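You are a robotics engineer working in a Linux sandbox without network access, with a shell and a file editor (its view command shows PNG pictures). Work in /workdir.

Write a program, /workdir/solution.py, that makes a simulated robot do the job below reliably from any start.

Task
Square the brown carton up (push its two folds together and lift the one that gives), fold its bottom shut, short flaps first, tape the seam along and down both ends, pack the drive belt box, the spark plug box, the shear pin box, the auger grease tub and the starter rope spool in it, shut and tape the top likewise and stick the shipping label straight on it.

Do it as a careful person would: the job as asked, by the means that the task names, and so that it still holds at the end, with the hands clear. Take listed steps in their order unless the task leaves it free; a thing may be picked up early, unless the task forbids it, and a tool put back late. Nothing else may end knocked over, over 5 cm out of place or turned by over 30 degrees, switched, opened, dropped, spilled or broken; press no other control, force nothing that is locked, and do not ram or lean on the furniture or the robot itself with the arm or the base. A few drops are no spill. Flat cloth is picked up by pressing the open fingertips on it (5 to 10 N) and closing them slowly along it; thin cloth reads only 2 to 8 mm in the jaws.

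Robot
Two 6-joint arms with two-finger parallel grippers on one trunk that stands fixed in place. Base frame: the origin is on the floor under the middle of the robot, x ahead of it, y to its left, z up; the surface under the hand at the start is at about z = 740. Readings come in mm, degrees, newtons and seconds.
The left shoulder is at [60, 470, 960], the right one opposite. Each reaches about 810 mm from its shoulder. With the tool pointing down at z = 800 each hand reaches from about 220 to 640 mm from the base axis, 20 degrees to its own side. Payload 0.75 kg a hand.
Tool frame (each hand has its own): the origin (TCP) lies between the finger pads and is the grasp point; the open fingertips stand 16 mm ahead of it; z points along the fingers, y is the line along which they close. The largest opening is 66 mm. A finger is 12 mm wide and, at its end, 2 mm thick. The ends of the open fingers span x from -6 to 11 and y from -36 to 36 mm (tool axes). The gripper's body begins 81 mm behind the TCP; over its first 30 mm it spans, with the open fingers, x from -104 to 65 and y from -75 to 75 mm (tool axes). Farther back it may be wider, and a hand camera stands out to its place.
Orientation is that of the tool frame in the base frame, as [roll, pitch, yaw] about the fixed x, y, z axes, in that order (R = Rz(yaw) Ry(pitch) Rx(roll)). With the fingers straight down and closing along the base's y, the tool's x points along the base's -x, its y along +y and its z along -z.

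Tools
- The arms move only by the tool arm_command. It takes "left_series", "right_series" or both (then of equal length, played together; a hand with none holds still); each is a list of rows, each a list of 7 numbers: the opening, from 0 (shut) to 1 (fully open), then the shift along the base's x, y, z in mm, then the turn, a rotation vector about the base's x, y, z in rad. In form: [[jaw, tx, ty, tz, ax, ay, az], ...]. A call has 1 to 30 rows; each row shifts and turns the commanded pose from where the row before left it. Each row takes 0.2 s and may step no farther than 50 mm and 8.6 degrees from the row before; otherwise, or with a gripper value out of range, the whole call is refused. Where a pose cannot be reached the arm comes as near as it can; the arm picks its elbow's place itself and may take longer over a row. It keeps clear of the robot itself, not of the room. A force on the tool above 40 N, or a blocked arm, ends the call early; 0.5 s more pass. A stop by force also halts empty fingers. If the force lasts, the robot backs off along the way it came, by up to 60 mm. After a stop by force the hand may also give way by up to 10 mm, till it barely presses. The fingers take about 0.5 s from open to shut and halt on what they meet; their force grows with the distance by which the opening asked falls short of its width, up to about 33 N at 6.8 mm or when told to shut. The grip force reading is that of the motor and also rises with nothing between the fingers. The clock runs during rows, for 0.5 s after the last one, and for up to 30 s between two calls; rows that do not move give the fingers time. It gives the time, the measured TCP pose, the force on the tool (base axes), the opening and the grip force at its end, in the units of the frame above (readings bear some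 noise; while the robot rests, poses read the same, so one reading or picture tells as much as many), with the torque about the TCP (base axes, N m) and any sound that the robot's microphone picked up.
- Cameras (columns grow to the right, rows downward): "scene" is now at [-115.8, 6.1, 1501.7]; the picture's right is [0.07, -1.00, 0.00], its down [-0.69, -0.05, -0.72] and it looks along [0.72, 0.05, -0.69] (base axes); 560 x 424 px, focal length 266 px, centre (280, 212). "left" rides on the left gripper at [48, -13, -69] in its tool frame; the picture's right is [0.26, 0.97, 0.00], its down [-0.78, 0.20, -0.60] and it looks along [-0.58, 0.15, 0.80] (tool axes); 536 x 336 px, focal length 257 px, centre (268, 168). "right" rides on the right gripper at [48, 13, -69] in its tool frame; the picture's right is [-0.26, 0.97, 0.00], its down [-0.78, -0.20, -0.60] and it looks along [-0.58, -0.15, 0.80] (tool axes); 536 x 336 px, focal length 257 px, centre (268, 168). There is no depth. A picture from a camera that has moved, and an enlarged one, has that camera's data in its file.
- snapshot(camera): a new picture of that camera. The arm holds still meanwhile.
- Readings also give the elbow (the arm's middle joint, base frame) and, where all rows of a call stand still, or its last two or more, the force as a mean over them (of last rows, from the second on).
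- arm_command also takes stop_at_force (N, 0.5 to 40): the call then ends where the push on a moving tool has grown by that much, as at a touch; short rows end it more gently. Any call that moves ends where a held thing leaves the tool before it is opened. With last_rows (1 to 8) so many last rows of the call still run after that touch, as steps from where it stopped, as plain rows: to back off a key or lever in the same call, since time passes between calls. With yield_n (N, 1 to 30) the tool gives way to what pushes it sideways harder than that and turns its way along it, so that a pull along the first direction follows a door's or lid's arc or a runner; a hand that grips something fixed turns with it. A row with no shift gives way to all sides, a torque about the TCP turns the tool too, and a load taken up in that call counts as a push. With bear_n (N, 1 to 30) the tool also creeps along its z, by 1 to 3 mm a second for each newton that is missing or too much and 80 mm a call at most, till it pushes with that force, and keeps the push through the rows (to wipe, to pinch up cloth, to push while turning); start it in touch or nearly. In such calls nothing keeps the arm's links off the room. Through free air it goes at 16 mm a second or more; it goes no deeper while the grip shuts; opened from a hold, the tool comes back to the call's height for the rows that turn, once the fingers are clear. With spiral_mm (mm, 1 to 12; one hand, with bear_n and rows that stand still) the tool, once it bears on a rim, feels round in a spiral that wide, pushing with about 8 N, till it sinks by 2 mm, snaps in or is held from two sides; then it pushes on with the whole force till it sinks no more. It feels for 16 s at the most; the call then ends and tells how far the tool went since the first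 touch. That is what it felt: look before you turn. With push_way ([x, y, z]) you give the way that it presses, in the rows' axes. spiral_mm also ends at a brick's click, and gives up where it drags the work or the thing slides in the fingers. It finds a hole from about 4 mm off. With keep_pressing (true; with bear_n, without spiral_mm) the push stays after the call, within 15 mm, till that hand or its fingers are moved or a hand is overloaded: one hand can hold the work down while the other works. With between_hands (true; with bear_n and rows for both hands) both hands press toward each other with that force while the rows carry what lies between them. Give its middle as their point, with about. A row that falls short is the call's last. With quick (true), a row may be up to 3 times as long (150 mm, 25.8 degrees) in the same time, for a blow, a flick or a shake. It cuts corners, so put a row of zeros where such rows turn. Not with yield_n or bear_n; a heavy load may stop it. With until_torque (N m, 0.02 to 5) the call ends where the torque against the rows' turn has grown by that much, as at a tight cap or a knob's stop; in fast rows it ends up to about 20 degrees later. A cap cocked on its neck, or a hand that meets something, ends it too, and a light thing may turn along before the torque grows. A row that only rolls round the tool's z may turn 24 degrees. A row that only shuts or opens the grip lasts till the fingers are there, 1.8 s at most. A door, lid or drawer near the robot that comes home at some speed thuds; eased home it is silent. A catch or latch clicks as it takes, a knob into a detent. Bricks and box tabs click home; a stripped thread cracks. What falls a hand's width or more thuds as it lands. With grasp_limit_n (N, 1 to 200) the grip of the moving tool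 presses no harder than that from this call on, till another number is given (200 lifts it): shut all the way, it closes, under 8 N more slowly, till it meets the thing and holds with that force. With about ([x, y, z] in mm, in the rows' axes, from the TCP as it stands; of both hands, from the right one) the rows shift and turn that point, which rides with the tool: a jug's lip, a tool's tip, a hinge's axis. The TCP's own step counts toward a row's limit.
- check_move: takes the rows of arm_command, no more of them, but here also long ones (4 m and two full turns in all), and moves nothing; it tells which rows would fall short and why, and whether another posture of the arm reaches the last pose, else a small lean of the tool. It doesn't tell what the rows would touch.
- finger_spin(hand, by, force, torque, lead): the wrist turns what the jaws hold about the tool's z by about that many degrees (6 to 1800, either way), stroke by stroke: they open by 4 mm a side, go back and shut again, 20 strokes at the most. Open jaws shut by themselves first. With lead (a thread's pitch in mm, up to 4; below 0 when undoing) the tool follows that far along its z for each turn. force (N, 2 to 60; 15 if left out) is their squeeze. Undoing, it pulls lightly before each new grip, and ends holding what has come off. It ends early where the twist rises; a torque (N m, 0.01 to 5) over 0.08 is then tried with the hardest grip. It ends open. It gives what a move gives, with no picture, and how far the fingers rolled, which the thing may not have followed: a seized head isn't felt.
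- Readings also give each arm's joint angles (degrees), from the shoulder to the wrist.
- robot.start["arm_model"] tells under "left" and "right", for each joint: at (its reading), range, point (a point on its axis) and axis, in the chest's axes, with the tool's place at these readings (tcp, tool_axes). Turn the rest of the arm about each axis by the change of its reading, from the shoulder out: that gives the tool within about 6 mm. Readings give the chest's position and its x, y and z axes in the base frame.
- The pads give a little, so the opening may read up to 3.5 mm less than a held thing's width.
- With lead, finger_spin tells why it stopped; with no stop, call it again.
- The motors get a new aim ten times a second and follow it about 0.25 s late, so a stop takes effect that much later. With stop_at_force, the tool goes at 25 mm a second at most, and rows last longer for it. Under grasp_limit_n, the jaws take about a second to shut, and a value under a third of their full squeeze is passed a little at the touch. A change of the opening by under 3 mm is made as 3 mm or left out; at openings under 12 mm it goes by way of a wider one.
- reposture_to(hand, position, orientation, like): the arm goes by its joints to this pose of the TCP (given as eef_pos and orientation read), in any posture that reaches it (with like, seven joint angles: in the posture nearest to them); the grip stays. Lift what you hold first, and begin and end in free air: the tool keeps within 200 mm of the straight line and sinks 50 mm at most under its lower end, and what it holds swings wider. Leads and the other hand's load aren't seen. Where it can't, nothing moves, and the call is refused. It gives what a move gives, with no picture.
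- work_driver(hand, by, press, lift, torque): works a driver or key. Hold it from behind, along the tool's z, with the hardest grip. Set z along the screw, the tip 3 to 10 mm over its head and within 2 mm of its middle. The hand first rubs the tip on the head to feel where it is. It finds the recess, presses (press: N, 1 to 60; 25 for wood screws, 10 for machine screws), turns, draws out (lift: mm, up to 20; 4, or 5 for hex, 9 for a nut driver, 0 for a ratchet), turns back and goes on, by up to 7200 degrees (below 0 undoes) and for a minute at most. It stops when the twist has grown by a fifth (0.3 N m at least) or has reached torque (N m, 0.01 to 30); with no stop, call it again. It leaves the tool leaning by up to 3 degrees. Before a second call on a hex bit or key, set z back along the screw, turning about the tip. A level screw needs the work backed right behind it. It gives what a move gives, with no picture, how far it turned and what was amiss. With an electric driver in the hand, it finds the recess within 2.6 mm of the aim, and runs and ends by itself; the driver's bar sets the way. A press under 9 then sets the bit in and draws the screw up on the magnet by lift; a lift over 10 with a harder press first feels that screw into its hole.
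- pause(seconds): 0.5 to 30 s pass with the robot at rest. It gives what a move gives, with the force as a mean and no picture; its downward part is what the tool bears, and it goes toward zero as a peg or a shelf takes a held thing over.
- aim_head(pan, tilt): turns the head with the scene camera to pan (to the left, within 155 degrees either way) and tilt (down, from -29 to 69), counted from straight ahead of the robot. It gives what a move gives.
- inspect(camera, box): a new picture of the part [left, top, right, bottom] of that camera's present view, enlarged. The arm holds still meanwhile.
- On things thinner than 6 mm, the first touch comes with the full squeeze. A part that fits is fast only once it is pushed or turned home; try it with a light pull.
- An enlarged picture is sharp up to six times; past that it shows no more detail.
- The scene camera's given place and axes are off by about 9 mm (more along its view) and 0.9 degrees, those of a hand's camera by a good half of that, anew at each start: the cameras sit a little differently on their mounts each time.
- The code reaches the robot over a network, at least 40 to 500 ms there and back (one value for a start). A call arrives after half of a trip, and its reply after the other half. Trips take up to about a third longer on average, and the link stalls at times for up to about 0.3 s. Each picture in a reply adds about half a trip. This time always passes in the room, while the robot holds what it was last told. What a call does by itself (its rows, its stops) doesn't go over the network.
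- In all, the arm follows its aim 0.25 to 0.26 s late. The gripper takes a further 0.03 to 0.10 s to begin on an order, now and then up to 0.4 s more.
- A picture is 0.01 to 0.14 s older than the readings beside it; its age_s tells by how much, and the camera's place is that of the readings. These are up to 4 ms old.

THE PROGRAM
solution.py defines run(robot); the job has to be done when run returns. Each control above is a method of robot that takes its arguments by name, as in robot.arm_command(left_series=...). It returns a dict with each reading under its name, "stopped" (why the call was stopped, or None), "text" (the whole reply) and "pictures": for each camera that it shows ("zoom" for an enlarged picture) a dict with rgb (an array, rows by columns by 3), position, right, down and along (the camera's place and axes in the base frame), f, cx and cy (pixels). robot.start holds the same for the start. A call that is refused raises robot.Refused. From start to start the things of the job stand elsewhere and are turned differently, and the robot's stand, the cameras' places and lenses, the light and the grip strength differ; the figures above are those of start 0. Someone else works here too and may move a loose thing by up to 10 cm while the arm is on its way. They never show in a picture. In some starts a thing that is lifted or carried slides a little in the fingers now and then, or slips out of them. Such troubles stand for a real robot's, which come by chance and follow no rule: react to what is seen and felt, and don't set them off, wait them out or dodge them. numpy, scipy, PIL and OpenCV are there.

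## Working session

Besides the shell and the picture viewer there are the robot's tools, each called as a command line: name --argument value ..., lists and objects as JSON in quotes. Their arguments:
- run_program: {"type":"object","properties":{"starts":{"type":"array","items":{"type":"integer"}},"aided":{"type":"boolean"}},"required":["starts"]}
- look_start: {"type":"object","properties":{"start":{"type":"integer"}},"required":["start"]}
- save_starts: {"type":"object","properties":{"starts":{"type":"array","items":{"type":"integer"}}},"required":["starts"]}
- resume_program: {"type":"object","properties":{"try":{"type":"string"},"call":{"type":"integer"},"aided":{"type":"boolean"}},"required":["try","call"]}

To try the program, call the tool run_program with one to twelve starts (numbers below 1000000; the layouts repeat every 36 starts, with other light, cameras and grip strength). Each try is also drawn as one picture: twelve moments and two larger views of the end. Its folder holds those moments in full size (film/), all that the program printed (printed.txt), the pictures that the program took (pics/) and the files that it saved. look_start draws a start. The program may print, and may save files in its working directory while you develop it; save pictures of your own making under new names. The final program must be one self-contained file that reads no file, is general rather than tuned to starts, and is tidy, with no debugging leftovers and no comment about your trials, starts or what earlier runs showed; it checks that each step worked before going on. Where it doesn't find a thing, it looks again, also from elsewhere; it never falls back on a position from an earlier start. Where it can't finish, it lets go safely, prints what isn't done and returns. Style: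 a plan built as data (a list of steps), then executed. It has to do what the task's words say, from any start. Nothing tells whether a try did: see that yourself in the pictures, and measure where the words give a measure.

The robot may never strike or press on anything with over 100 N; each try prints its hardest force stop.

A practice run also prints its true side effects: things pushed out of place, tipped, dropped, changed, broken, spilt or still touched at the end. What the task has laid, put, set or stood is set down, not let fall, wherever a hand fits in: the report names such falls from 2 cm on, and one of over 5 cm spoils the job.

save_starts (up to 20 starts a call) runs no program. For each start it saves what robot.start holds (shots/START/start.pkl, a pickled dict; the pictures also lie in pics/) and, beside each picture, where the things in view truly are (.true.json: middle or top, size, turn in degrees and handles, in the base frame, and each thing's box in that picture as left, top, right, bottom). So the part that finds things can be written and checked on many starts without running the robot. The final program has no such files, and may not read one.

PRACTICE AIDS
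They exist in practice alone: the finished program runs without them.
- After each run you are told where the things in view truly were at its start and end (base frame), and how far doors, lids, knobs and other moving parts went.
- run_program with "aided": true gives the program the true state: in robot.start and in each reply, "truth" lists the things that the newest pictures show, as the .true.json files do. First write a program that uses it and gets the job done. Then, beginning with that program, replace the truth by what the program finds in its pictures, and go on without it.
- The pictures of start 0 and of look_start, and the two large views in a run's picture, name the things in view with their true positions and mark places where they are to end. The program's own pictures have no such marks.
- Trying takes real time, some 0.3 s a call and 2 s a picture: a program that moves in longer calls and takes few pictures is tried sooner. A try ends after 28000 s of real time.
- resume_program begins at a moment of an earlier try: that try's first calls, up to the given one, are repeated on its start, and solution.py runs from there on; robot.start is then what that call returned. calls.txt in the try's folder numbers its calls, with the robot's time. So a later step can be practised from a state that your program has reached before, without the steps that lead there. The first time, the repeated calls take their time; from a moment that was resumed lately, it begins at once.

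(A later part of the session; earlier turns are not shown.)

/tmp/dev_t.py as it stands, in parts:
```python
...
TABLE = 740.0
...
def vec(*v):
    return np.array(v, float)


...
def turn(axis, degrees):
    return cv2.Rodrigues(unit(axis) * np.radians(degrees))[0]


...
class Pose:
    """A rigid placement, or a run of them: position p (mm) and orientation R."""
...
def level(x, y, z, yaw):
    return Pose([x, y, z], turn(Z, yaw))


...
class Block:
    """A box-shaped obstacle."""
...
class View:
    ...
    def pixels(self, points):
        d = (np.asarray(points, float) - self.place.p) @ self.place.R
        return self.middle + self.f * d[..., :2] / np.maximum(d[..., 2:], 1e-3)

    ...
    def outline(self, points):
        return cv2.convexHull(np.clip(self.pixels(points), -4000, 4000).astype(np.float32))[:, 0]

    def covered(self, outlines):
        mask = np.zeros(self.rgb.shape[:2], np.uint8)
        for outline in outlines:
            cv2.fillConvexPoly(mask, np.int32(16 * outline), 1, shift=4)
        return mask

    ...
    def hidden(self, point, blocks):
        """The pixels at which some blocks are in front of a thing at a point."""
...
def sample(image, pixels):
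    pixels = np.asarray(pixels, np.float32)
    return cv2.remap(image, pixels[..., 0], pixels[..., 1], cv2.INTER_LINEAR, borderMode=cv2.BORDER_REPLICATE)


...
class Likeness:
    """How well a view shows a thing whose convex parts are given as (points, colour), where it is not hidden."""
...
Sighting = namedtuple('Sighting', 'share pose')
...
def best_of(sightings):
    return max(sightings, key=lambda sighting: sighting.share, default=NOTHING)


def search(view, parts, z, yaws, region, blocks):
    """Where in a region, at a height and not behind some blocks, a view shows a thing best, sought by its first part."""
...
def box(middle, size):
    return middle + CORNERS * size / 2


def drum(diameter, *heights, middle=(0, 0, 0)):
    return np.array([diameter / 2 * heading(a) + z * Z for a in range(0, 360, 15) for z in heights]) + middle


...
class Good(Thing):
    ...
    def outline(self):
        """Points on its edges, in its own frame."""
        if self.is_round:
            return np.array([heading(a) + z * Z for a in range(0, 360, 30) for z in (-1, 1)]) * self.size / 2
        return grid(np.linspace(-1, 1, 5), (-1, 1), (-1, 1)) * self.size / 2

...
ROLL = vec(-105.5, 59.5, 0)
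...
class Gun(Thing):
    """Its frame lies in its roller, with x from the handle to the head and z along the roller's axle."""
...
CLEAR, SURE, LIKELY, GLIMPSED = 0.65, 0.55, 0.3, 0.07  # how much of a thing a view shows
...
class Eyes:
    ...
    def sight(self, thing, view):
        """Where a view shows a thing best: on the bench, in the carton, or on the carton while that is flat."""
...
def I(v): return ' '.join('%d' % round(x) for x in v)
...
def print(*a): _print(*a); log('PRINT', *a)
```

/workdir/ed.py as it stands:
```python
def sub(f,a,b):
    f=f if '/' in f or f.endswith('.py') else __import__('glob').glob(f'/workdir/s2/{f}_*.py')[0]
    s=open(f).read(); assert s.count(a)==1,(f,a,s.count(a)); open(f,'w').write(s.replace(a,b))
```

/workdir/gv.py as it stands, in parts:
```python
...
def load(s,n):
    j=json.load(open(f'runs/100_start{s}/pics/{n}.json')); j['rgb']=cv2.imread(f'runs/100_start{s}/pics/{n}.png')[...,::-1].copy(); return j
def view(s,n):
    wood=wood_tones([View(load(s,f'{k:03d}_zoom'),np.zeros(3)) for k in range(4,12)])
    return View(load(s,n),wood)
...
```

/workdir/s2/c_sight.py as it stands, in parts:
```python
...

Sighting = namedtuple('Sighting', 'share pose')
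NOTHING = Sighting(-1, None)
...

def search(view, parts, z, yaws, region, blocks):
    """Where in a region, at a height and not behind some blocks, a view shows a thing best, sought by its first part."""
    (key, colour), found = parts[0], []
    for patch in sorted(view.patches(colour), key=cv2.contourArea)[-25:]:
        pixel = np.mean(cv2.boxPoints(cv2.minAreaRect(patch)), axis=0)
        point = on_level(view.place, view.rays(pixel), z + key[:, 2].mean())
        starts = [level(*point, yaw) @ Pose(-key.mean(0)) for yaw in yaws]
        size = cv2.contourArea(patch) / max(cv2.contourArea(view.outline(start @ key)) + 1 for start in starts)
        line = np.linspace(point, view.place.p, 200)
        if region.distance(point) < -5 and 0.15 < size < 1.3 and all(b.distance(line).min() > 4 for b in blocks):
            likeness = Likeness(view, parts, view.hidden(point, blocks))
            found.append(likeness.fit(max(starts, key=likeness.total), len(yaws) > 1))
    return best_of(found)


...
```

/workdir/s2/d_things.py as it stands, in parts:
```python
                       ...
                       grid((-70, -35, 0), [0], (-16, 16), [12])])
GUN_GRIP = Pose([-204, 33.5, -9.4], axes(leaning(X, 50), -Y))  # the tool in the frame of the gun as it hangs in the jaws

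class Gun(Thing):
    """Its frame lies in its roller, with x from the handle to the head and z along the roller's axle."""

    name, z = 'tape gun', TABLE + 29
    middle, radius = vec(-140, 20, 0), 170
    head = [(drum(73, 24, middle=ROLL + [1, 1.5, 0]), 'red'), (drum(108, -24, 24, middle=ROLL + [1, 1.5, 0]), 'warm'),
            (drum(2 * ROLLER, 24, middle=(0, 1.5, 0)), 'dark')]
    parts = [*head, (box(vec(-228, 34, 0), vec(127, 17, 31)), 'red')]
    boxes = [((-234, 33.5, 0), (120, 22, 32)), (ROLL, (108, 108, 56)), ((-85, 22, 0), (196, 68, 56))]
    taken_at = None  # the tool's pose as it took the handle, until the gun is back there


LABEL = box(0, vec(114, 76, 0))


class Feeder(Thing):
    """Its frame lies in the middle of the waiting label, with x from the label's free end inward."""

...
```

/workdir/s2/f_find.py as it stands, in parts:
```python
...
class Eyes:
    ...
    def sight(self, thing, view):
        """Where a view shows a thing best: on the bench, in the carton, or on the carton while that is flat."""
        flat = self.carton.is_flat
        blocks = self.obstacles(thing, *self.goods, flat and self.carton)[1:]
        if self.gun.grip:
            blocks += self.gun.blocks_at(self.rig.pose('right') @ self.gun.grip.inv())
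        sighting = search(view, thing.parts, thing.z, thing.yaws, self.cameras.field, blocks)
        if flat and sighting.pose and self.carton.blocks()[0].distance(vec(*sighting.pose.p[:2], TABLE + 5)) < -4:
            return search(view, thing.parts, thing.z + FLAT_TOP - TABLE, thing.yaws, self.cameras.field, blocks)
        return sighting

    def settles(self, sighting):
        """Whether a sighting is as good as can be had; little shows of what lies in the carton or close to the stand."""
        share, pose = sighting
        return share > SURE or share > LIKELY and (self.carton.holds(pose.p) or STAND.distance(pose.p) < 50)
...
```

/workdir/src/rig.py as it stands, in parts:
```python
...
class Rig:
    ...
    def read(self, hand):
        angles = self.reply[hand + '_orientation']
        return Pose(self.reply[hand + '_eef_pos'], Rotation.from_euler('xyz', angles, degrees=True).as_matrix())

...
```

```bash
cd /workdir && cat s2/h_plan.py s2/z_dev.py; cat gv.py; cat lk.py; cat x_drag.py
```

```text
# ---------------------------------------------------------------- the plan

Step = namedtuple('Step', 'title do is_done arguments tries relies_on', defaults=((), 3, ()))


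def after(first, *steps):
    """A step, and others that rely on it: it is checked again whenever one of those runs into trouble."""
    return [first, *(step._replace(relies_on=(first, *step.relies_on)) for step in steps)]


def slide(purpose, place, within):
    return Step(f'slide the carton into reach {purpose}', Job.slide_to, Job.is_at, (place, within), 5)


def spread(end):
    return Step(f'spread the long {end} flaps', Job.spread_long_flaps, Job.long_flaps_are_spread)


def shut(end):
    return [Step(f'fold the short {end} flaps down', Job.crease_short_flaps, Job.short_flaps_stay_down),
            Step(f'fold the long {end} flaps', Job.fold_long_flaps, Job.long_flaps_are_folded)]


def tape(end):
    return [*after(slide(f'to start taping its {end}', START_PLACE, 12),
                   Step('take the tape gun', Job.take_gun, Job.holds_gun),
                   Step(f'tape the {end} from one end', Job.tape, Job.is_taped, ('start',), 4)),
            *after(slide(f'to finish taping its {end}', FINISH_PLACE, 24),
                   Step(f'tape the {end} to the other end', Job.tape, Job.is_taped, ('finish',), 4)),
            Step('put the tape gun back', Job.put_gun_back, Job.gun_is_back)]


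MAKE_ROOM = Step('make room for the carton', Job.put_a_good_aside, Job.goods_are_at_hand, tries=14)
PLAN = [Step('calibrate the arms and cameras', Job.calibrate, Job.is_calibrated),
        Step('look over the bench', Job.find_everything, Job.knows_the_bench),
        MAKE_ROOM,
        *after(Step('draw the flat carton into reach', Job.drag_flat_carton, Job.lies_to_hand, tries=6),
               Step('square the carton up', Job.square_up, Job.is_squared)),
        Step('stand it bottom up', Job.stand_up, Job.stands),
        *after(slide('to fold its bottom', FOLDING_PLACE, 16),
               Step('fold the short bottom flaps in', Job.fold_short_flaps_in, Job.short_flaps_are_in),
               spread('bottom'),
               *shut('bottom')),
        *tape('bottom'),
        Step('turn the carton over', Job.turn_over, Job.is_upright, relies_on=(slide('to turn it over', FINISH_PLACE, 24),)),
        *after(slide('to pack it', PACKING_PLACE, 14),
               spread('top'),
               *(Step(f'pack the {name}', Job.pack, Job.is_packed, (i,), 4, (MAKE_ROOM,))
                 for i, (name, *_) in enumerate(GOODS)),
               *shut('top')),
        *tape('top'),
        *after(Step('slide the carton into reach to label it', Job.slide_to, Job.can_be_labelled, (LABELLING_PLACE, 15), 5),
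               Step('take the label', Job.take_label, Job.holds_label)),
        Step('lay the label on the carton', Job.lay_label, Job.label_is_on),
        Step('press the label on', Job.press_label, Job.label_is_pressed)]


def attempt(title, action, *arguments):
    """Tells whether an action went through without trouble."""
    try:
        action(*arguments)
    except Stuck as trouble:
        print(f'Trouble as I {title}: {trouble}.')
        return False
    return True


def carry_out(job, step):
    """Tries a step until its check holds; tells whether it does."""
    for _ in range(step.tries):
        if step.is_done(job, *step.arguments):
            return True
        if not attempt(step.title, step.do, job, *step.arguments):
            attempt('draw back', job.recover)
            for earlier in step.relies_on:
                if not step.is_done(job, *step.arguments):
                    carry_out(job, earlier)
    return step.is_done(job, *step.arguments)


def run(robot):
    job = Job(robot)
    for i, step in enumerate(PLAN):
        if not carry_out(job, step):
            attempt('let go', job.let_go)
            print('Not done:', '; '.join(step.title for step in PLAN[i:]))
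            return
    print('The carton is packed, taped and labelled.')


# ================================================================ development harness
import pickle, time, base64, zlib, traceback
np.set_printoptions(precision=1, suppress=True, linewidth=220)
def log(*a):
    with open('log.txt', 'a') as f: _print(*a, file=f)
def I(v): return ' '.join('%d' % round(x) for x in v)
def freeze(o):
    if isinstance(o, Sighting): o = tuple(o)
    if isinstance(o, (list, tuple)): return type(o)(freeze(v) for v in o)
    if isinstance(o, dict): return {k: freeze(v) for k, v in o.items()}
    if isinstance(o, View): return {'__class': 'View', **freeze({k: o.__dict__[k] for k in ('f', 'middle', 'place', 'given', 'wood')})}
    if hasattr(o, '__dict__') and type(o).__name__ in globals(): return {'__class': type(o).__name__, **freeze(o.__dict__)}
    return o
def thaw(o):
    if isinstance(o, (list, tuple)): return type(o)(thaw(v) for v in o)
    if isinstance(o, dict):
        d = {k: thaw(v) for k, v in o.items() if k != '__class'}
        if '__class' not in o: return d
        x = object.__new__(globals()[o['__class']]); x.__dict__.update(d); return x
    return o
SIDE_NAMES = ('left', 'front', 'right', 'back')
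def true_carton(V, old=None):
    """V: name -> truth entry"""
    V = {k[13:]: t for k, t in V.items() if k.startswith('brown carton')}
    t = V['left wall']['now'] if 'left wall' in V else V['right wall']['now'] if 'right wall' in V else 180 - V['back wall']['now'] if 'back wall' in V else None
    if t is None: return None
    C = Carton(Pose(0 * Z), t, [np.nan] * 4, [np.nan] * 4); a, b = [], []
    for s, n in enumerate(SIDE_NAMES):
        k = '' if n == 'front' else n + ' wall'
        if k in V: a.append(C.wall(s) @ (-WALL / 2 * Z)); b.append(V[k]['centre'])
        for far, e in ((False, 'bottom'), (True, 'top')):
            f = V.get(f'{n} {e} flap')
            if f:
                (C.far_flaps if far else C.flaps)[s] = f['now']; F = C.flap(s, f['now'], far)
                a += [F.p, F @ (38 * Z), F @ (50 * X), F @ (-50 * X)]; b += [f['pivot'], f['centre'], vec(*f['pivot']) + 50 * unit(f['axis']), vec(*f['pivot']) - 50 * unit(f['axis'])]
    if len(a) < 4: return None
    a, b = np.array(a), np.array(b, float)
    R = Rotation.align_vectors(b - b.mean(0), a - a.mean(0))[0].as_matrix(); C.rim = Pose(b.mean(0) - R @ a.mean(0), R)
    if R[2, 2] < -0.8: C = C.from_other_end()
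    if C.stands: C = C.facing_left()
    return C
def true_gun(g, s0=None):
    c, h = vec(*g['centre']), vec(*g['handles'][0])
    if s0 is None:
        R = turn(Z, g['yaw']); return Pose(c + R @ vec(141.5, -50.5, 0), R)
    d = unit(c - h); w = unit(np.cross(d, s0)); t = np.cross(w, d)
    R = np.column_stack([d, t, w]) @ turn(Z, -np.degrees(np.arctan2(17.4, 93)))
    return Pose(c + R @ vec(141.5, -50.5, 0), R)
def show_carton(C):
    if C is None: return 'none'
    return f"{I(C.rim.p if C.stands else C.middle)} m{C.rim.yaw:.0f} t{C.shear:.0f} up{C.rim.R[2,2]:.2f} fl {C.flaps.round()} far {C.far_flaps.round()}"
class DevRig(Rig):
    def __init__(s, robot):
        Rig0.__init__(s, robot); s.n = OPT.get('call0', 0); s.T = {}; s.hist = []; s.shown = None; s.now = {}; s.tag = ''
    def call(s, name, **kw):
        r = Rig0.call(s, name, **kw); s.n += 1
        s.now = {t['name']: t for t in r.get('truth', [])}; s.T.update(s.now)
        s.hist.append((s.n, name, s.tag, {k: v for k, v in r.items() if k not in ('pictures', 'arm_model', 'text')}))
        if r.get('stopped') or 'out of reach' in r['text']: log('   !!', r['text'].split('\n')[0][:250], r.get('stopped'))
        return r
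    def drive(s, tracks, push):
        heard = len(s.sounds)
        try: Rig0.drive(s, tracks, push)
        finally:
            o = f"  #{s.n}"
            for h, t in tracks.items():
                m = s.tip(h); o += f" |{h[0]} {I(m)} e {I(m - forward(h, t[-1]) @ (TIP * Z))} F {I(s.reply[h + '_contact_force'])} w{s.width(h):.0f}"
            if 'MOCK' not in globals() and s.now:
                try: w = show_carton(true_carton(s.now))
                except Exception: w = '?'
                if w != s.shown: o += ' || ' + w
                s.shown = w
            log(o, s.sounds[heard:] * ('MOCK' not in globals()))
Rig0, Rig = Rig, DevRig
class DevCameras(Cameras):
    taken = []
    def zoom(s, *a):
        v = Cameras0.zoom(s, *a); s.keep('scene', v); return v
    def whole(s):
        v = Cameras0.whole(s); s.keep('whole', v); return v
    def from_hand(s, h):
        v = Cameras0.from_hand(s, h); s.keep(h, v); return v
    def keep(s, cam, v):
        if 'MOCK' not in globals():
            s.taken.append(dict(cam=cam, n=s.rig.n, f=v.f, middle=v.middle, wood=v.wood, place=(v.place.p, v.place.R), given=(v.given.p, v.given.R), png=cv2.imencode('.png', v.rgb, [cv2.IMWRITE_PNG_COMPRESSION, 1])[1], truth=s.rig.now))
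Cameras0, Cameras = Cameras, DevCameras
def beliefs(job): return freeze({k: v for k, v in job.__dict__.items() if k not in ('rig', 'cameras')})
DEPTH = [0]
def record(name, report=None):
    method = getattr(Job, name)
    def wrapper(s, *a):
        t0 = time.process_time(); DEPTH[0] += 1; result = 'STUCK'
        args = [('good', s.goods.index(x)) if isinstance(x, Good) else len(x) if isinstance(x, list) else ('thing', type(x).__name__) if isinstance(x, (Carton, Thing)) else x for x in a]
        rec = dict(kind=name, args=args, tag=s.rig.tag, before=beliefs(s), arms=freeze(s.rig.arms), reply={k: v for k, v in s.rig.reply.items() if k not in ('pictures', 'arm_model', 'text', 'truth')})
        try:
            result = method(s, *a); return result
        finally:
            DEPTH[0] -= 1
            try:
                if report: log(f'   {name} #{s.rig.n} {time.process_time() - t0:.1f}s', 'STUCK' * (isinstance(result, str)), report(s, result, rec, *a))
            except Exception: log('   report failed', name, traceback.format_exc()[-200:])
            if not DEPTH[0] and 'MOCK' not in globals():
                rec.update(views=list(s.cameras.taken), after=beliefs(s), T=dict(s.rig.T), result=freeze(result), scene_error=s.cameras.scene_error, wood=s.cameras.wood); s.cameras.taken.clear()
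                with open('looks.pkl', 'ab') as f: pickle.dump(rec, f)
    wrapper.__name__ = name
    setattr(Job, name, wrapper); PLAN[:] = [p._replace(do=wrapper) if p.do is method else p for p in PLAN]
def true_pose(s, thing):
    t = s.rig.T.get({'tape gun': 'red tape gun', 'label': 'shipping label'}.get(thing.name, thing.name))
    return t and (true_gun(t) if thing is s.gun else level(*t['centre'], t['yaw'] + 90 * (thing is s.feeder)))
def show_thing(s, thing):
    P, T = thing.pose, true_pose(s, thing)
    return f"{thing.name} {P and I([*P.p, P.yaw])}" + (f" err {I([*(P.p - T.p), wrap(P.yaw - T.yaw, 180) * (len(thing.yaws) > 1)])}" if P and T else '')
SHARES = []
def noting(cls, name):
    method = getattr(cls, name)
    def wrapper(s, *a):
        r = method(s, *a); SHARES.append(r.share if isinstance(r, Sighting) else r); return r
    setattr(cls, name, wrapper)
noting(Eyes, 'sight'); noting(Eyes, 'fit_carton')
def shares():
    o = 'q ' + ' '.join('%.2f' % q for q in SHARES); SHARES.clear(); return o
def report_carton(s, result, rec):
    T = true_carton(s.rig.now); E = thaw(rec['before']['carton'])
    return f"{shares()} {show_carton(s.carton).split(' far')[0]} | expected {show_carton(E).split(' far')[0]}" + (f" | true {show_carton(T).split(' far')[0]}" if T else '')
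def report_grip(s, result, rec):
    g = s.gun.grip; o = f"{g.p} droop {np.degrees(np.arcsin(g.R[0, 2])):.0f}"
    if 'red tape gun' in s.rig.now:
        P = s.rig.pose('right'); T = true_gun(s.rig.now['red tape gun'], -P.R[:, 1]); o += f" roller err {I((P @ g.inv()).p - T.p)}"
    return o
def install():
    record('calibrate', lambda s, *a: f"{[a.offset for a in s.rig.arms.values()]} {s.cameras.scene_error} bench {I(s.cameras.bench.corners().min(0)[:2])} {I(s.cameras.bench.corners().max(0)[:2])} wood {[np.round(100 * w) for w in s.cameras.wood.values()]}")
    record('find_everything', lambda s, *a: f"leaflet {s.leaflet.pose and I([*s.leaflet.pose.p, s.leaflet.pose.yaw])} true {s.rig.T.get('leaflet', {}).get('centre')}")
    record('find_things')
    record('find', lambda s, result, rec, thing, *a: f"{shares()} {show_thing(s, thing)} {'PACKED' * bool(getattr(thing, 'packed', 0))}")
    record('find_carton', report_carton)
    record('check_place', lambda s, result, rec, thing, hand: f"{type(thing).__name__} {'' if thing is s.carton else show_thing(s, thing)}")
    record('find_gun_in_hand', report_grip)
    record('shows_in_carton', lambda s, result, rec, thing: f'{result} {show_thing(s, thing)}')
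    record('find_label_in_hand', lambda s, result, *a: f'{s.feeder.grip and s.feeder.grip.p} skew {s.feeder.grip and azimuth(s.feeder.grip.R[:, 2])}')
    record('tape_lies', lambda s, result, *a: result)
    record('label_waits', lambda s, result, *a: result)
    record('find_label', lambda s, result, *a: f"{result and I([*result.p, result.yaw])} true {s.rig.now.get('shipping label')}")
def run(robot):
    if not DEPTH[1:]: install(); DEPTH.append(1)
    job = Job(robot); first = 0; states = {}; t0 = time.time()
    if 'STATES' in globals():
        S = pickle.loads(zlib.decompress(base64.b64decode(STATES))); t = min(S, key=lambda t: abs(t - robot.start['clock']))
        first, job.rig.n, b, arms, (job.cameras.scene_error, job.cameras.wood, bench), job.rig.T, scene = S[t]; job.cameras.bench, job.cameras.field = thaw(bench); job.__dict__.update(thaw(b)); job.rig.arms = thaw(arms); log('resumed', t, robot.start['clock'])
        first = [p.title for p in PLAN].index(first[0], max(0, first[1] - 4)); states = {k: v for k, v in S.items() if k < t}
        job.cameras.scene = thaw(scene); job.cameras.scene.rgb = np.zeros((424, 560, 3), np.uint8)
    try:
        for i, step in list(enumerate(PLAN))[first:]:
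            if step.title == OPT.get('until'):
                if 'experiment' in globals(): experiment(job)
                break
            job.rig.tag = step.title; log(f"== {i} {step.title} #{job.rig.n} t{job.rig.reply['clock']:.0f} real {time.time() - t0:.0f}")
            states[job.rig.reply['clock']] = ((step.title, i), job.rig.n, beliefs(job), freeze(job.rig.arms), (job.cameras.scene_error, job.cameras.wood, freeze((job.cameras.bench, job.cameras.field))), dict(job.rig.T), freeze(job.cameras.scene))
            if not carry_out(job, step): print('NOT DONE', step.title); attempt('let go', job.let_go); break
        else: print('ALL DONE')
    except Exception:
        e = traceback.format_exc(); log(e); print('CRASH in', job.rig.tag, e[-300:])
    finally:
        pickle.dump(states, open('states.pkl', 'wb')); pickle.dump(job.rig.hist, open('hist.pkl', 'wb')); log(f"end #{job.rig.n} t{job.rig.reply['clock']:.0f} real {time.time() - t0:.0f}")
_print = print
def print(*a): _print(*a); log('PRINT', *a)
from lk import *
import json
def load(s,n):
    j=json.load(open(f'runs/100_start{s}/pics/{n}.json')); j['rgb']=cv2.imread(f'runs/100_start{s}/pics/{n}.png')[...,::-1].copy(); return j
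def view(s,n):
    wood=wood_tones([View(load(s,f'{k:03d}_zoom'),np.zeros(3)) for k in range(4,12)])
    return View(load(s,n),wood)
if __name__=='__main__':
  v=view(241,'241_zoom'); R=turn(Z,-53)@turn(X,180); P=Pose(vec(449,-278,767)+R@vec(141.5,-50.5,0),R)
  out=[]
  for z in (-28,0):
    G=np.moveaxis(np.indices((330,170,1)),0,-1)[:,:,0]+vec(-305,-35,z)
    im=cv2.resize(np.ascontiguousarray(sample(v.rgb,v.pixels(P@G)).transpose(1,0,2)),None,fx=2,fy=2)
    for x in range(-300,21,50): cv2.line(im,(2*(x+305),0),(2*(x+305),340),(0,0,255),1)
    for y in (0,50,100): cv2.line(im,(0,2*(y+35)),(660,2*(y+35)),(0,0,255),1)
    out.append(im)
  cv2.imwrite('/tmp/a.png',np.hstack(out)[...,::-1])
  print('plate tones',sample(v.tones,v.pixels(P@np.array([[-150,20,-28],[-100,20,-28],[-40,5,-28]]))[None])[0].round(2).tolist())
import pickle,cv2,numpy as np,os,subprocess
os.environ['O']='/tmp/dev_t.py'; subprocess.run(['./mk.sh']); g={'__name__':'sol'}; exec(open('/tmp/dev_t.py').read(),g); globals().update({k:v for k,v in g.items() if k[0]!='_' and k!='print'})
def recs(f):
    with open(f,'rb') as h:
        while True:
            try: yield pickle.load(h)
            except EOFError: return
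def mkview(d):
    v=object.__new__(View); v.rgb=cv2.imdecode(d['png'],1); v.wood=d['wood']; v.known={}; v.f=d['f']; v.middle=d['middle']; v.place=Pose(*d['place']); v.given=Pose(*d['given']); return v
if __name__=='__main__':
  tiles=[]
  for r in recs('runs/098_start162/looks.pkl'):
    if r['kind'] in('find_everything','check_place'):
        for d in r['views']:
            if d['cam'] in HANDS:
                v=mkview(d); px=v.pixels(vec(218,47,760))
                if v.holds(px) and len(tiles)<8:
                    c=cv2.getRectSubPix(v.rgb,(120,120),tuple(map(float,px))); m=cv2.getRectSubPix(np.uint8(v.shows('blue'))*255,(120,120),tuple(map(float,px)))
                    t=sample(v.tones,v.pixels(np.array([[218+a,47+b,768] for a in(-15,0,15) for b in (-25,25)]))[None])[0]
                    print(d['n'],r['kind'],np.round(100*t).astype(int).tolist())
                    tiles.append(cv2.resize(np.vstack([c,np.dstack([m]*3)]),None,fx=1.6,fy=1.6))
  cv2.imwrite('/tmp/a.png',np.hstack(tiles)[...,::-1])
def experiment(job):
    for k in OPT['drag']:
        good=job.goods[k]; was=good.pose
        ok=attempt('drag',job.drag_clear,good)
        if not ok:
            job.recover(); attempt('drag',job.drag_clear,good)
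        t=job.rig.T[good.name]; log('DRAGGED',good.name,I(was.p),round(was.yaw),'->',I(good.pose.p),round(good.pose.yaw),'tilt',t.get('tilt'))
```

```bash
cd /workdir && cat > p_fall.py <<'EOF'
from ed import sub
sub('d', """GUN_GRIP = Pose([-204""", """HANDLE = box(vec(-228, 34, 0), vec(127, 17, 31)), 'red'
REEL = drum(108, -24, 24, middle=ROLL)
GUN_GRIP = Pose([-204""")
sub('d', """    parts = [*head, (box(vec(-228, 34, 0), vec(127, 17, 31)), 'red')]
""", """    parts = [*head, HANDLE]
""")
sub('d', """    taken_at = None  # the tool's pose as it took the handle, until the gun is back there
""", """    taken_at = None  # the tool's pose as it took the handle, until the gun is back there

    # After a fall it may lie with its side plate up or stand on either edge: its pose over the bench, and its parts in sight.
    fallen = [(Pose(27 * Z, turn(X, 180)), [HANDLE, (REEL[REEL[:, 1] > 62], 'warm'),
                                            (box(vec(-105, 28, -28), vec(90, 36, 0)), 'not warm')]),
              (Pose(148 * Z, turn(Y, -21.4) @ turn(X, -90)), [HANDLE, (REEL, 'warm')]),
              (Pose(12 * Z, turn(X, 90)), [HANDLE, (REEL, 'warm')])]
""")
sub('f', '''        """Where a view shows a thing best: on the bench, in the carton, or on the carton while that is flat."""''',
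'''        """Where a view shows a thing best: on the bench, in the carton, on the carton while that is flat, or fallen over."""''')
sub('f', """self.cameras.field, blocks)
        return sighting
""", """self.cameras.field, blocks)
        if thing is self.gun and thing.taken_at and sighting.share < CLEAR:
            for tilt, parts in thing.fallen:
                tilted = [(tilt @ points, colour) for points, colour in parts]
                share, pose = search(view, tilted, TABLE, thing.yaws, self.cameras.field, blocks)
                sighting = best_of([sighting, Sighting(share, pose and pose @ tilt)])
        return sighting
""")
EOF
python3 p_fall.py && cat > gv2.py <<'EOF'
from gv import *
import time
field=Block(level(450,0,TABLE,0),(640,1500,600))
tiles=[]
for s,n in ((241,'226_zoom'),(241,'230_zoom'),(241,'241_zoom'),(234,'333_zoom'),(234,'336_zoom')):
    v=view(s,n); t0=time.time(); out=[search(v,Gun.parts,Gun.z,Gun.yaws,field,[])]; pp=[Gun.parts]
    for tilt,parts in Gun.fallen:
        sh,p=search(v,[(tilt@a,c) for a,c in parts],TABLE,Gun.yaws,field,[]); out.append(Sighting(sh,p and p@tilt)); pp.append(parts)
    print(s,n,'%.1fs'%(time.time()-t0),[(round(o.share,2),o.pose and I([*(o.pose@vec(-141.5,50.5,0)),o.pose.yaw])) for o in out])
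    k=int(np.argmax([o.share for o in out])); im=v.rgb.copy()
    for a,c in pp[k]: cv2.polylines(im,[np.int32(v.outline(out[k].pose@a))],True,(0,0,255),1)
    tiles.append(cv2.resize(im,(560,424)))
tiles.append(0*tiles[0])
cv2.imwrite('/tmp/a.png',np.vstack([np.hstack(tiles[:3]),np.hstack(tiles[3:])])[...,::-1])
EOF
python3 gv2.py; python3 - <<'EOF'
import json,glob
for f in sorted(glob.glob('/workdir/shots/*/pics/*scene*.true.json'))[:40]:
    j=json.load(open(f)); j=j if isinstance(j,list) else j.get('things',j)
    for t in j:
        if 'gun' in t['name']: print(f.split('/')[3],[round(x) for x in t['centre'][:2]],round(t['yaw']),end='; ')
EOF
```

```text
241 226_zoom 0.3s [(-0.28, '447 -266 769 120'), (0.62, '475 -303 767 -46'), (0.05, '447 -321 789 -75'), (-0.03, '436 -321 802 -75')]
241 230_zoom 0.7s [(-0.05, '466 -322 769 -76'), (0.94, '472 -311 767 -50'), (0.17, '446 -313 789 -75'), (0.08, '459 -364 802 150')]
241 241_zoom 0.8s [(0.07, '472 -441 769 78'), (0.95, '471 -310 767 -50'), (0.22, '447 -316 789 -74'), (0.1, '434 -319 802 -75')]
234 333_zoom 0.4s [(-0.36, '473 -584 769 137'), (0.23, '407 -592 767 -150'), (0.21, '373 -539 789 161'), (0.05, '361 -527 802 163')]
234 336_zoom 0.4s [(-0.36, '473 -584 769 137'), (0.23, '407 -592 767 -150'), (0.21, '373 -539 789 161'), (0.05, '361 -527 802 163')]
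15 [365, -426] 9; 17 [436, -359] 6; 4 [374, -477] 1; 
```

View /tmp/a.png

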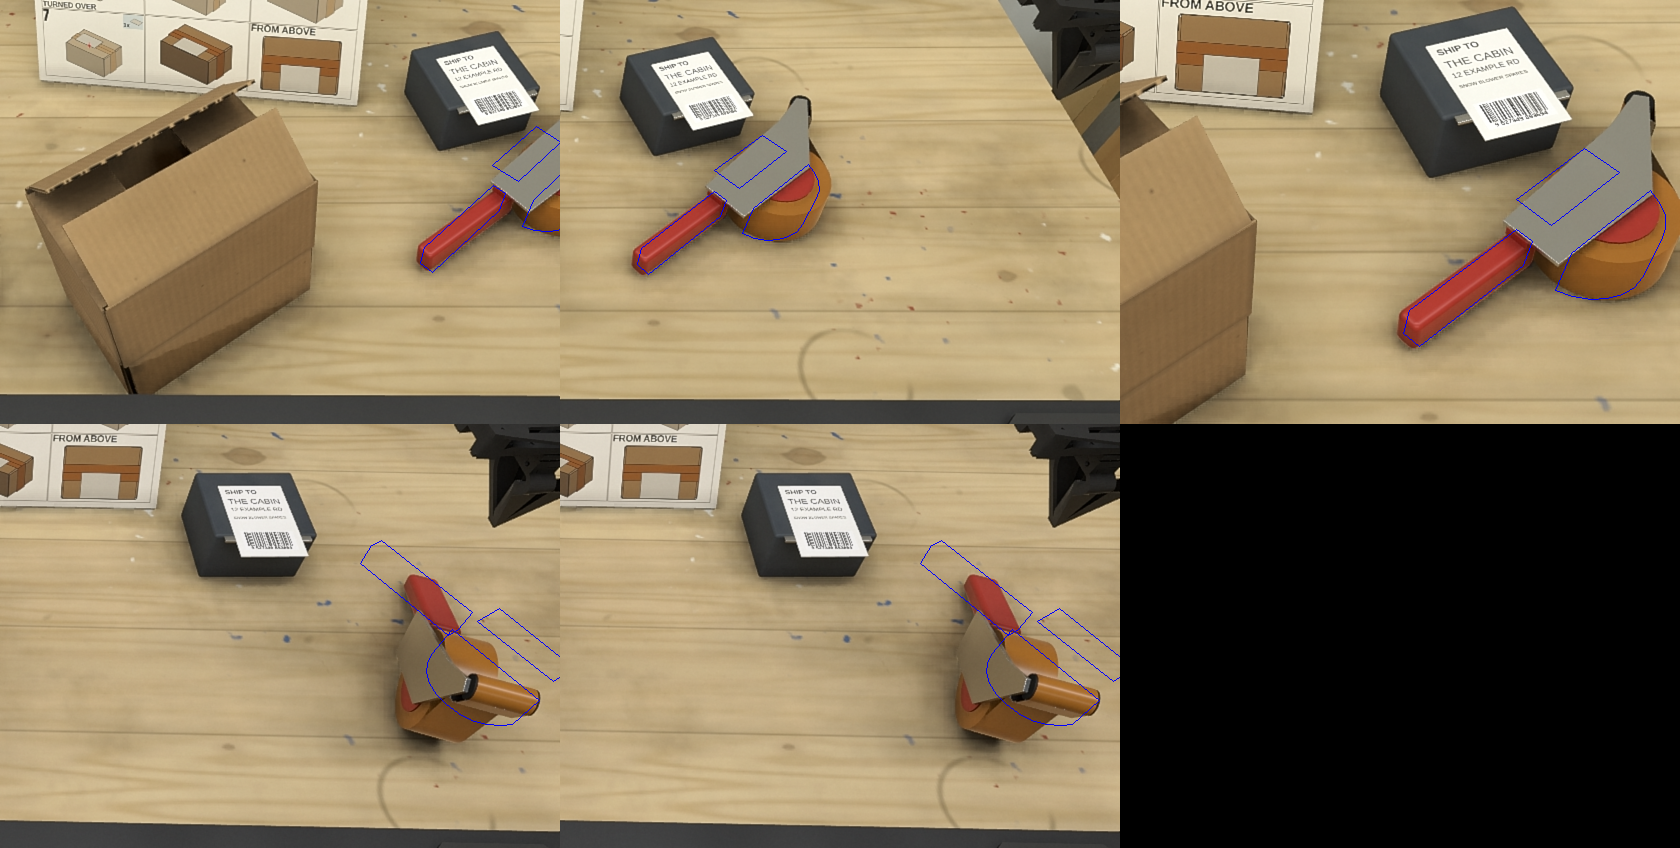

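```bash
cd /workdir && cat > p_fall2.py <<'EOF'
from ed import sub
sub('c', '''Sighting = namedtuple(''', '''class Shielded(Likeness):
    """The likeness of a thing whose later parts hide the earlier ones; its last part is a plate that only hides."""

    def totals(self, pose):
        """The evidence in what is to be seen of the parts, and the area of that."""
        *parts, (plate, _) = self.parts
        corners = np.float32(np.clip(self.view.pixels(pose @ plate), -4000, 4000))
        front, sums = [corners] * (cv2.contourArea(corners, True) > 0), np.zeros(2)
        for points, evidence in parts[::-1]:
            outline = self.view.outline(pose @ points)
            mask = cv2.subtract(self.view.covered([outline]), self.view.covered(front))
            sums += vec(cv2.mean(evidence, mask)[0], 1) * cv2.countNonZero(mask)
            front.append(outline)
        return sums

    def total(self, pose):
        return self.totals(pose)[0]

    def share(self, pose):
        evidence, area = self.totals(pose)
        return evidence / (area + 1)


Sighting = namedtuple(''')
sub('c', "def search(view, parts, z, yaws, region, blocks):", "def search(view, parts, z, yaws, region, blocks, kind=Likeness):")
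sub('c', "likeness = Likeness(view, parts, view.hidden(point, blocks))", "likeness = kind(view, parts, view.hidden(point, blocks))")
sub('d', """HANDLE = box(vec(-228, 34, 0), vec(127, 17, 31)), 'red'
REEL = drum(108, -24, 24, middle=ROLL)
""", "")
sub('d', """    parts = [*head, HANDLE]
""", """    handle = box(vec(-228, 34, 0), vec(127, 17, 31)), 'red'
    parts = [*head, handle]
""")
s=open('s2/d_things.py').read()
a=s.index("    # After a fall it may"); b=s.index("\n\nLABEL = ")
s=s[:a]+'''    # After a fall it may lie with its side plate up or stand on either edge, and that plate may hide much of the rest.
    falls = [Pose(27 * Z, turn(X, 180)), Pose(148 * Z, turn(Y, -21.4) @ turn(X, -90)), Pose(12 * Z, turn(X, 90))]
    shielded = [handle, head[1], (np.c_[[(-170, 0), (-170, 62), (-66, 62), (8, 8), (8, -8), (-40, 0)], [-28] * 6], 'grey')]
'''+s[b:]
open('s2/d_things.py','w').write(s)
sub('f', """            for tilt, parts in thing.fallen:
                tilted = [(tilt @ points, colour) for points, colour in parts]
                share, pose = search(view, tilted, TABLE, thing.yaws, self.cameras.field, blocks)
""", """            for tilt in thing.falls:
                parts = [(tilt @ points, colour) for points, colour in thing.shielded]
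                share, pose = search(view, parts, TABLE, thing.yaws, self.cameras.field, blocks, Shielded)
""")
EOF
python3 p_fall2.py && cat > gv2.py <<'EOF'
from gv import *
import time
field=Block(level(450,0,TABLE,0),(640,1500,600))
tiles=[]
for s,n in ((241,'226_zoom'),(241,'230_zoom'),(241,'241_zoom'),(234,'333_zoom')):
    v=view(s,n); t0=time.time(); out=[search(v,Gun.parts,Gun.z,Gun.yaws,field,[])]; pp=[Gun.parts]
    for tilt in Gun.falls:
        sh,p=search(v,[(tilt@a,c) for a,c in Gun.shielded],TABLE,Gun.yaws,field,[],Shielded); out.append(Sighting(sh,p and p@tilt)); pp.append(Gun.shielded)
    print(s,n,'%.1fs'%(time.time()-t0),[(round(o.share,2),o.pose and I([*(o.pose@vec(-141.5,50.5,0)),o.pose.yaw])) for o in out])
    k=int(np.argmax([o.share for o in out])); im=v.rgb.copy(); P=out[k].pose
    for a,c in pp[k]: cv2.polylines(im,[np.int32(v.outline(P@a))],True,(0,0,255),1)
    tiles.append(cv2.resize(im,(560,424)))
    if n in ('230_zoom','333_zoom'):
        G=np.moveaxis(np.indices((330,250,1)),0,-1)[:,:,0]+vec(-305,-85,-28)
        im=cv2.resize(np.ascontiguousarray(sample(v.rgb,v.pixels(P@G)).transpose(1,0,2)),None,fx=2,fy=2)
        for x in range(-300,21,50): cv2.line(im,(2*(x+305),0),(2*(x+305),500),(0,0,255),1)
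        for y in (0,50,100): cv2.line(im,(0,2*(y+85)),(660,2*(y+85)),(0,0,255),1)
        tiles.append(cv2.resize(im,(560,424)))
cv2.imwrite('/tmp/a.png',np.vstack([np.hstack(tiles[:3]),np.hstack(tiles[3:])])[...,::-1])
EOF
python3 gv2.py
```

```text
241 226_zoom 0.3s [(-0.28, '447 -266 769 120'), (np.float64(0.16), '464 -327 767 -60'), (np.float64(0.1), '447 -321 789 -75'), (np.float64(0.11), '438 -319 802 -74')]
241 230_zoom 0.7s [(-0.05, '466 -322 769 -76'), (np.float64(0.18), '462 -320 767 -59'), (np.float64(0.18), '445 -311 789 -74'), (np.float64(0.17), '437 -302 802 -69')]
241 241_zoom 0.8s [(0.07, '472 -441 769 78'), (np.float64(0.22), '466 -328 767 -60'), (np.float64(0.56), '476 -386 789 121'), (np.float64(0.18), '435 -307 802 -71')]
234 333_zoom 0.4s [(-0.36, '473 -584 769 137'), (np.float64(0.09), '391 -557 767 -180'), (np.float64(0.25), '372 -539 789 161'), (np.float64(0.1), '355 -524 802 162')]
```

View /tmp/a.png

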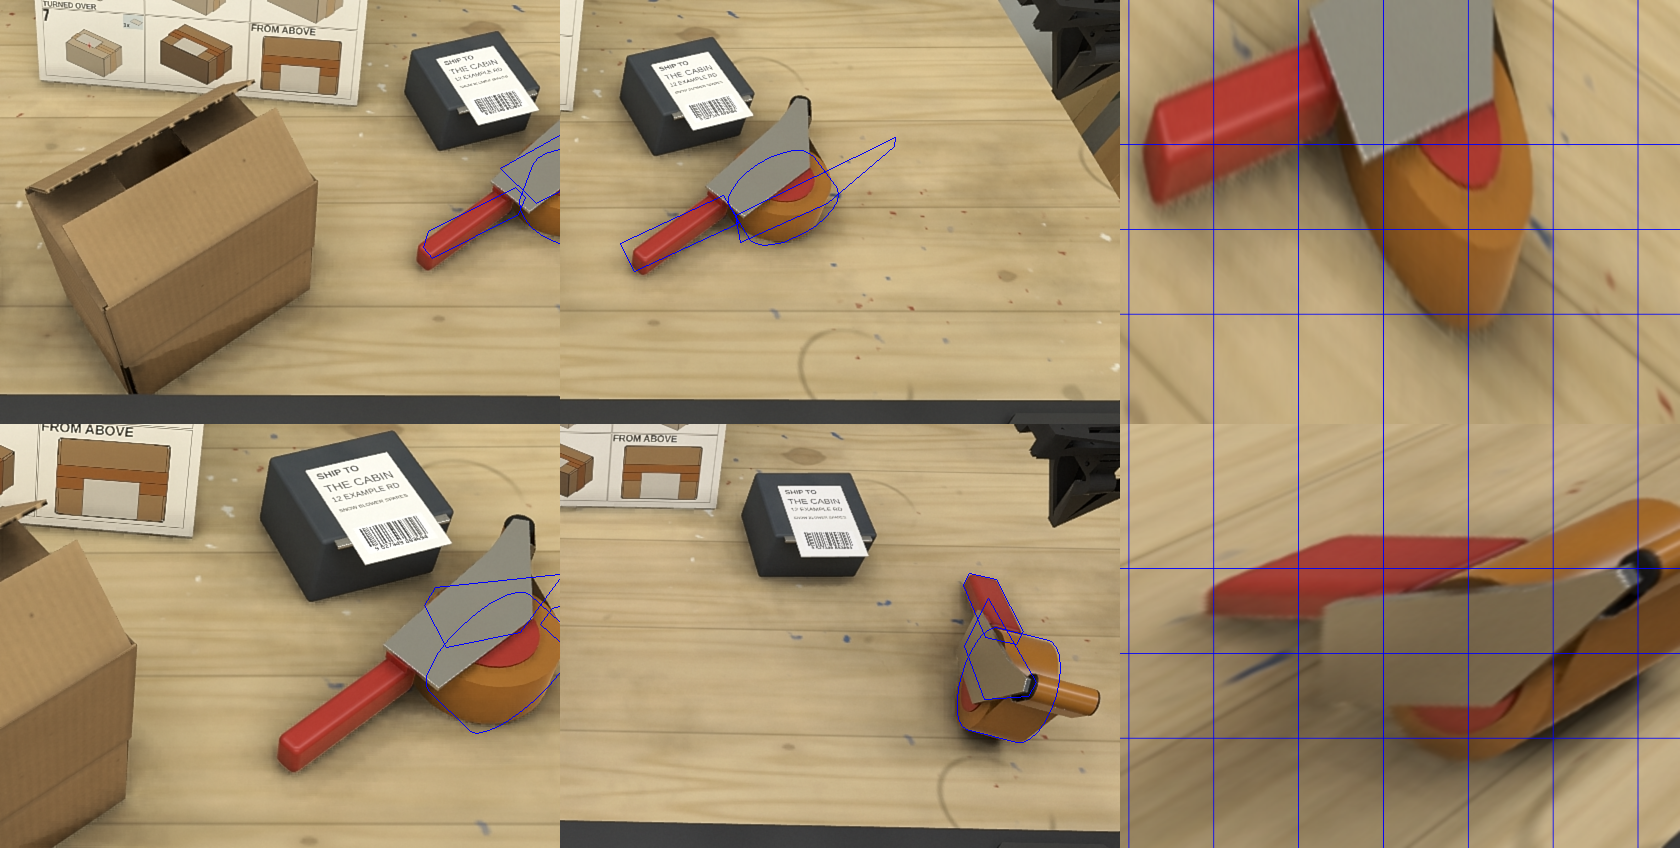

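```bash
cd /workdir && python3 - <<'EOF'
from ed import sub
sub('d',"[(-170, 0), (-170, 62), (-66, 62), (8, 8), (8, -8), (-40, 0)], [-28] * 6]","[(-170, 2), (8, -8), (8, 8), (-66, 66), (-170, 66)], [-28] * 5]")
EOF
python3 gv2.py
```

```text
241 226_zoom 0.2s [(-0.28, '447 -266 769 120'), (np.float64(0.49), '475 -301 767 -46'), (np.float64(-0.01), '466 -302 789 -60'), (np.float64(-0.06), '434 -320 802 -75')]
241 230_zoom 0.5s [(-0.05, '466 -322 769 -76'), (np.float64(0.71), '467 -315 767 -55'), (np.float64(0.24), '487 -382 789 150'), (np.float64(0.15), '471 -372 802 150')]
241 241_zoom 0.7s [(0.07, '472 -441 769 78'), (np.float64(0.72), '468 -316 767 -56'), (np.float64(0.13), '416 -326 789 -90'), (np.float64(0.11), '435 -316 802 -75')]
234 333_zoom 0.3s [(-0.36, '473 -584 769 137'), (np.float64(-0.04), '379 -564 767 -178'), (np.float64(0.7), '373 -537 789 162'), (np.float64(0.14), '360 -525 802 162')]
```

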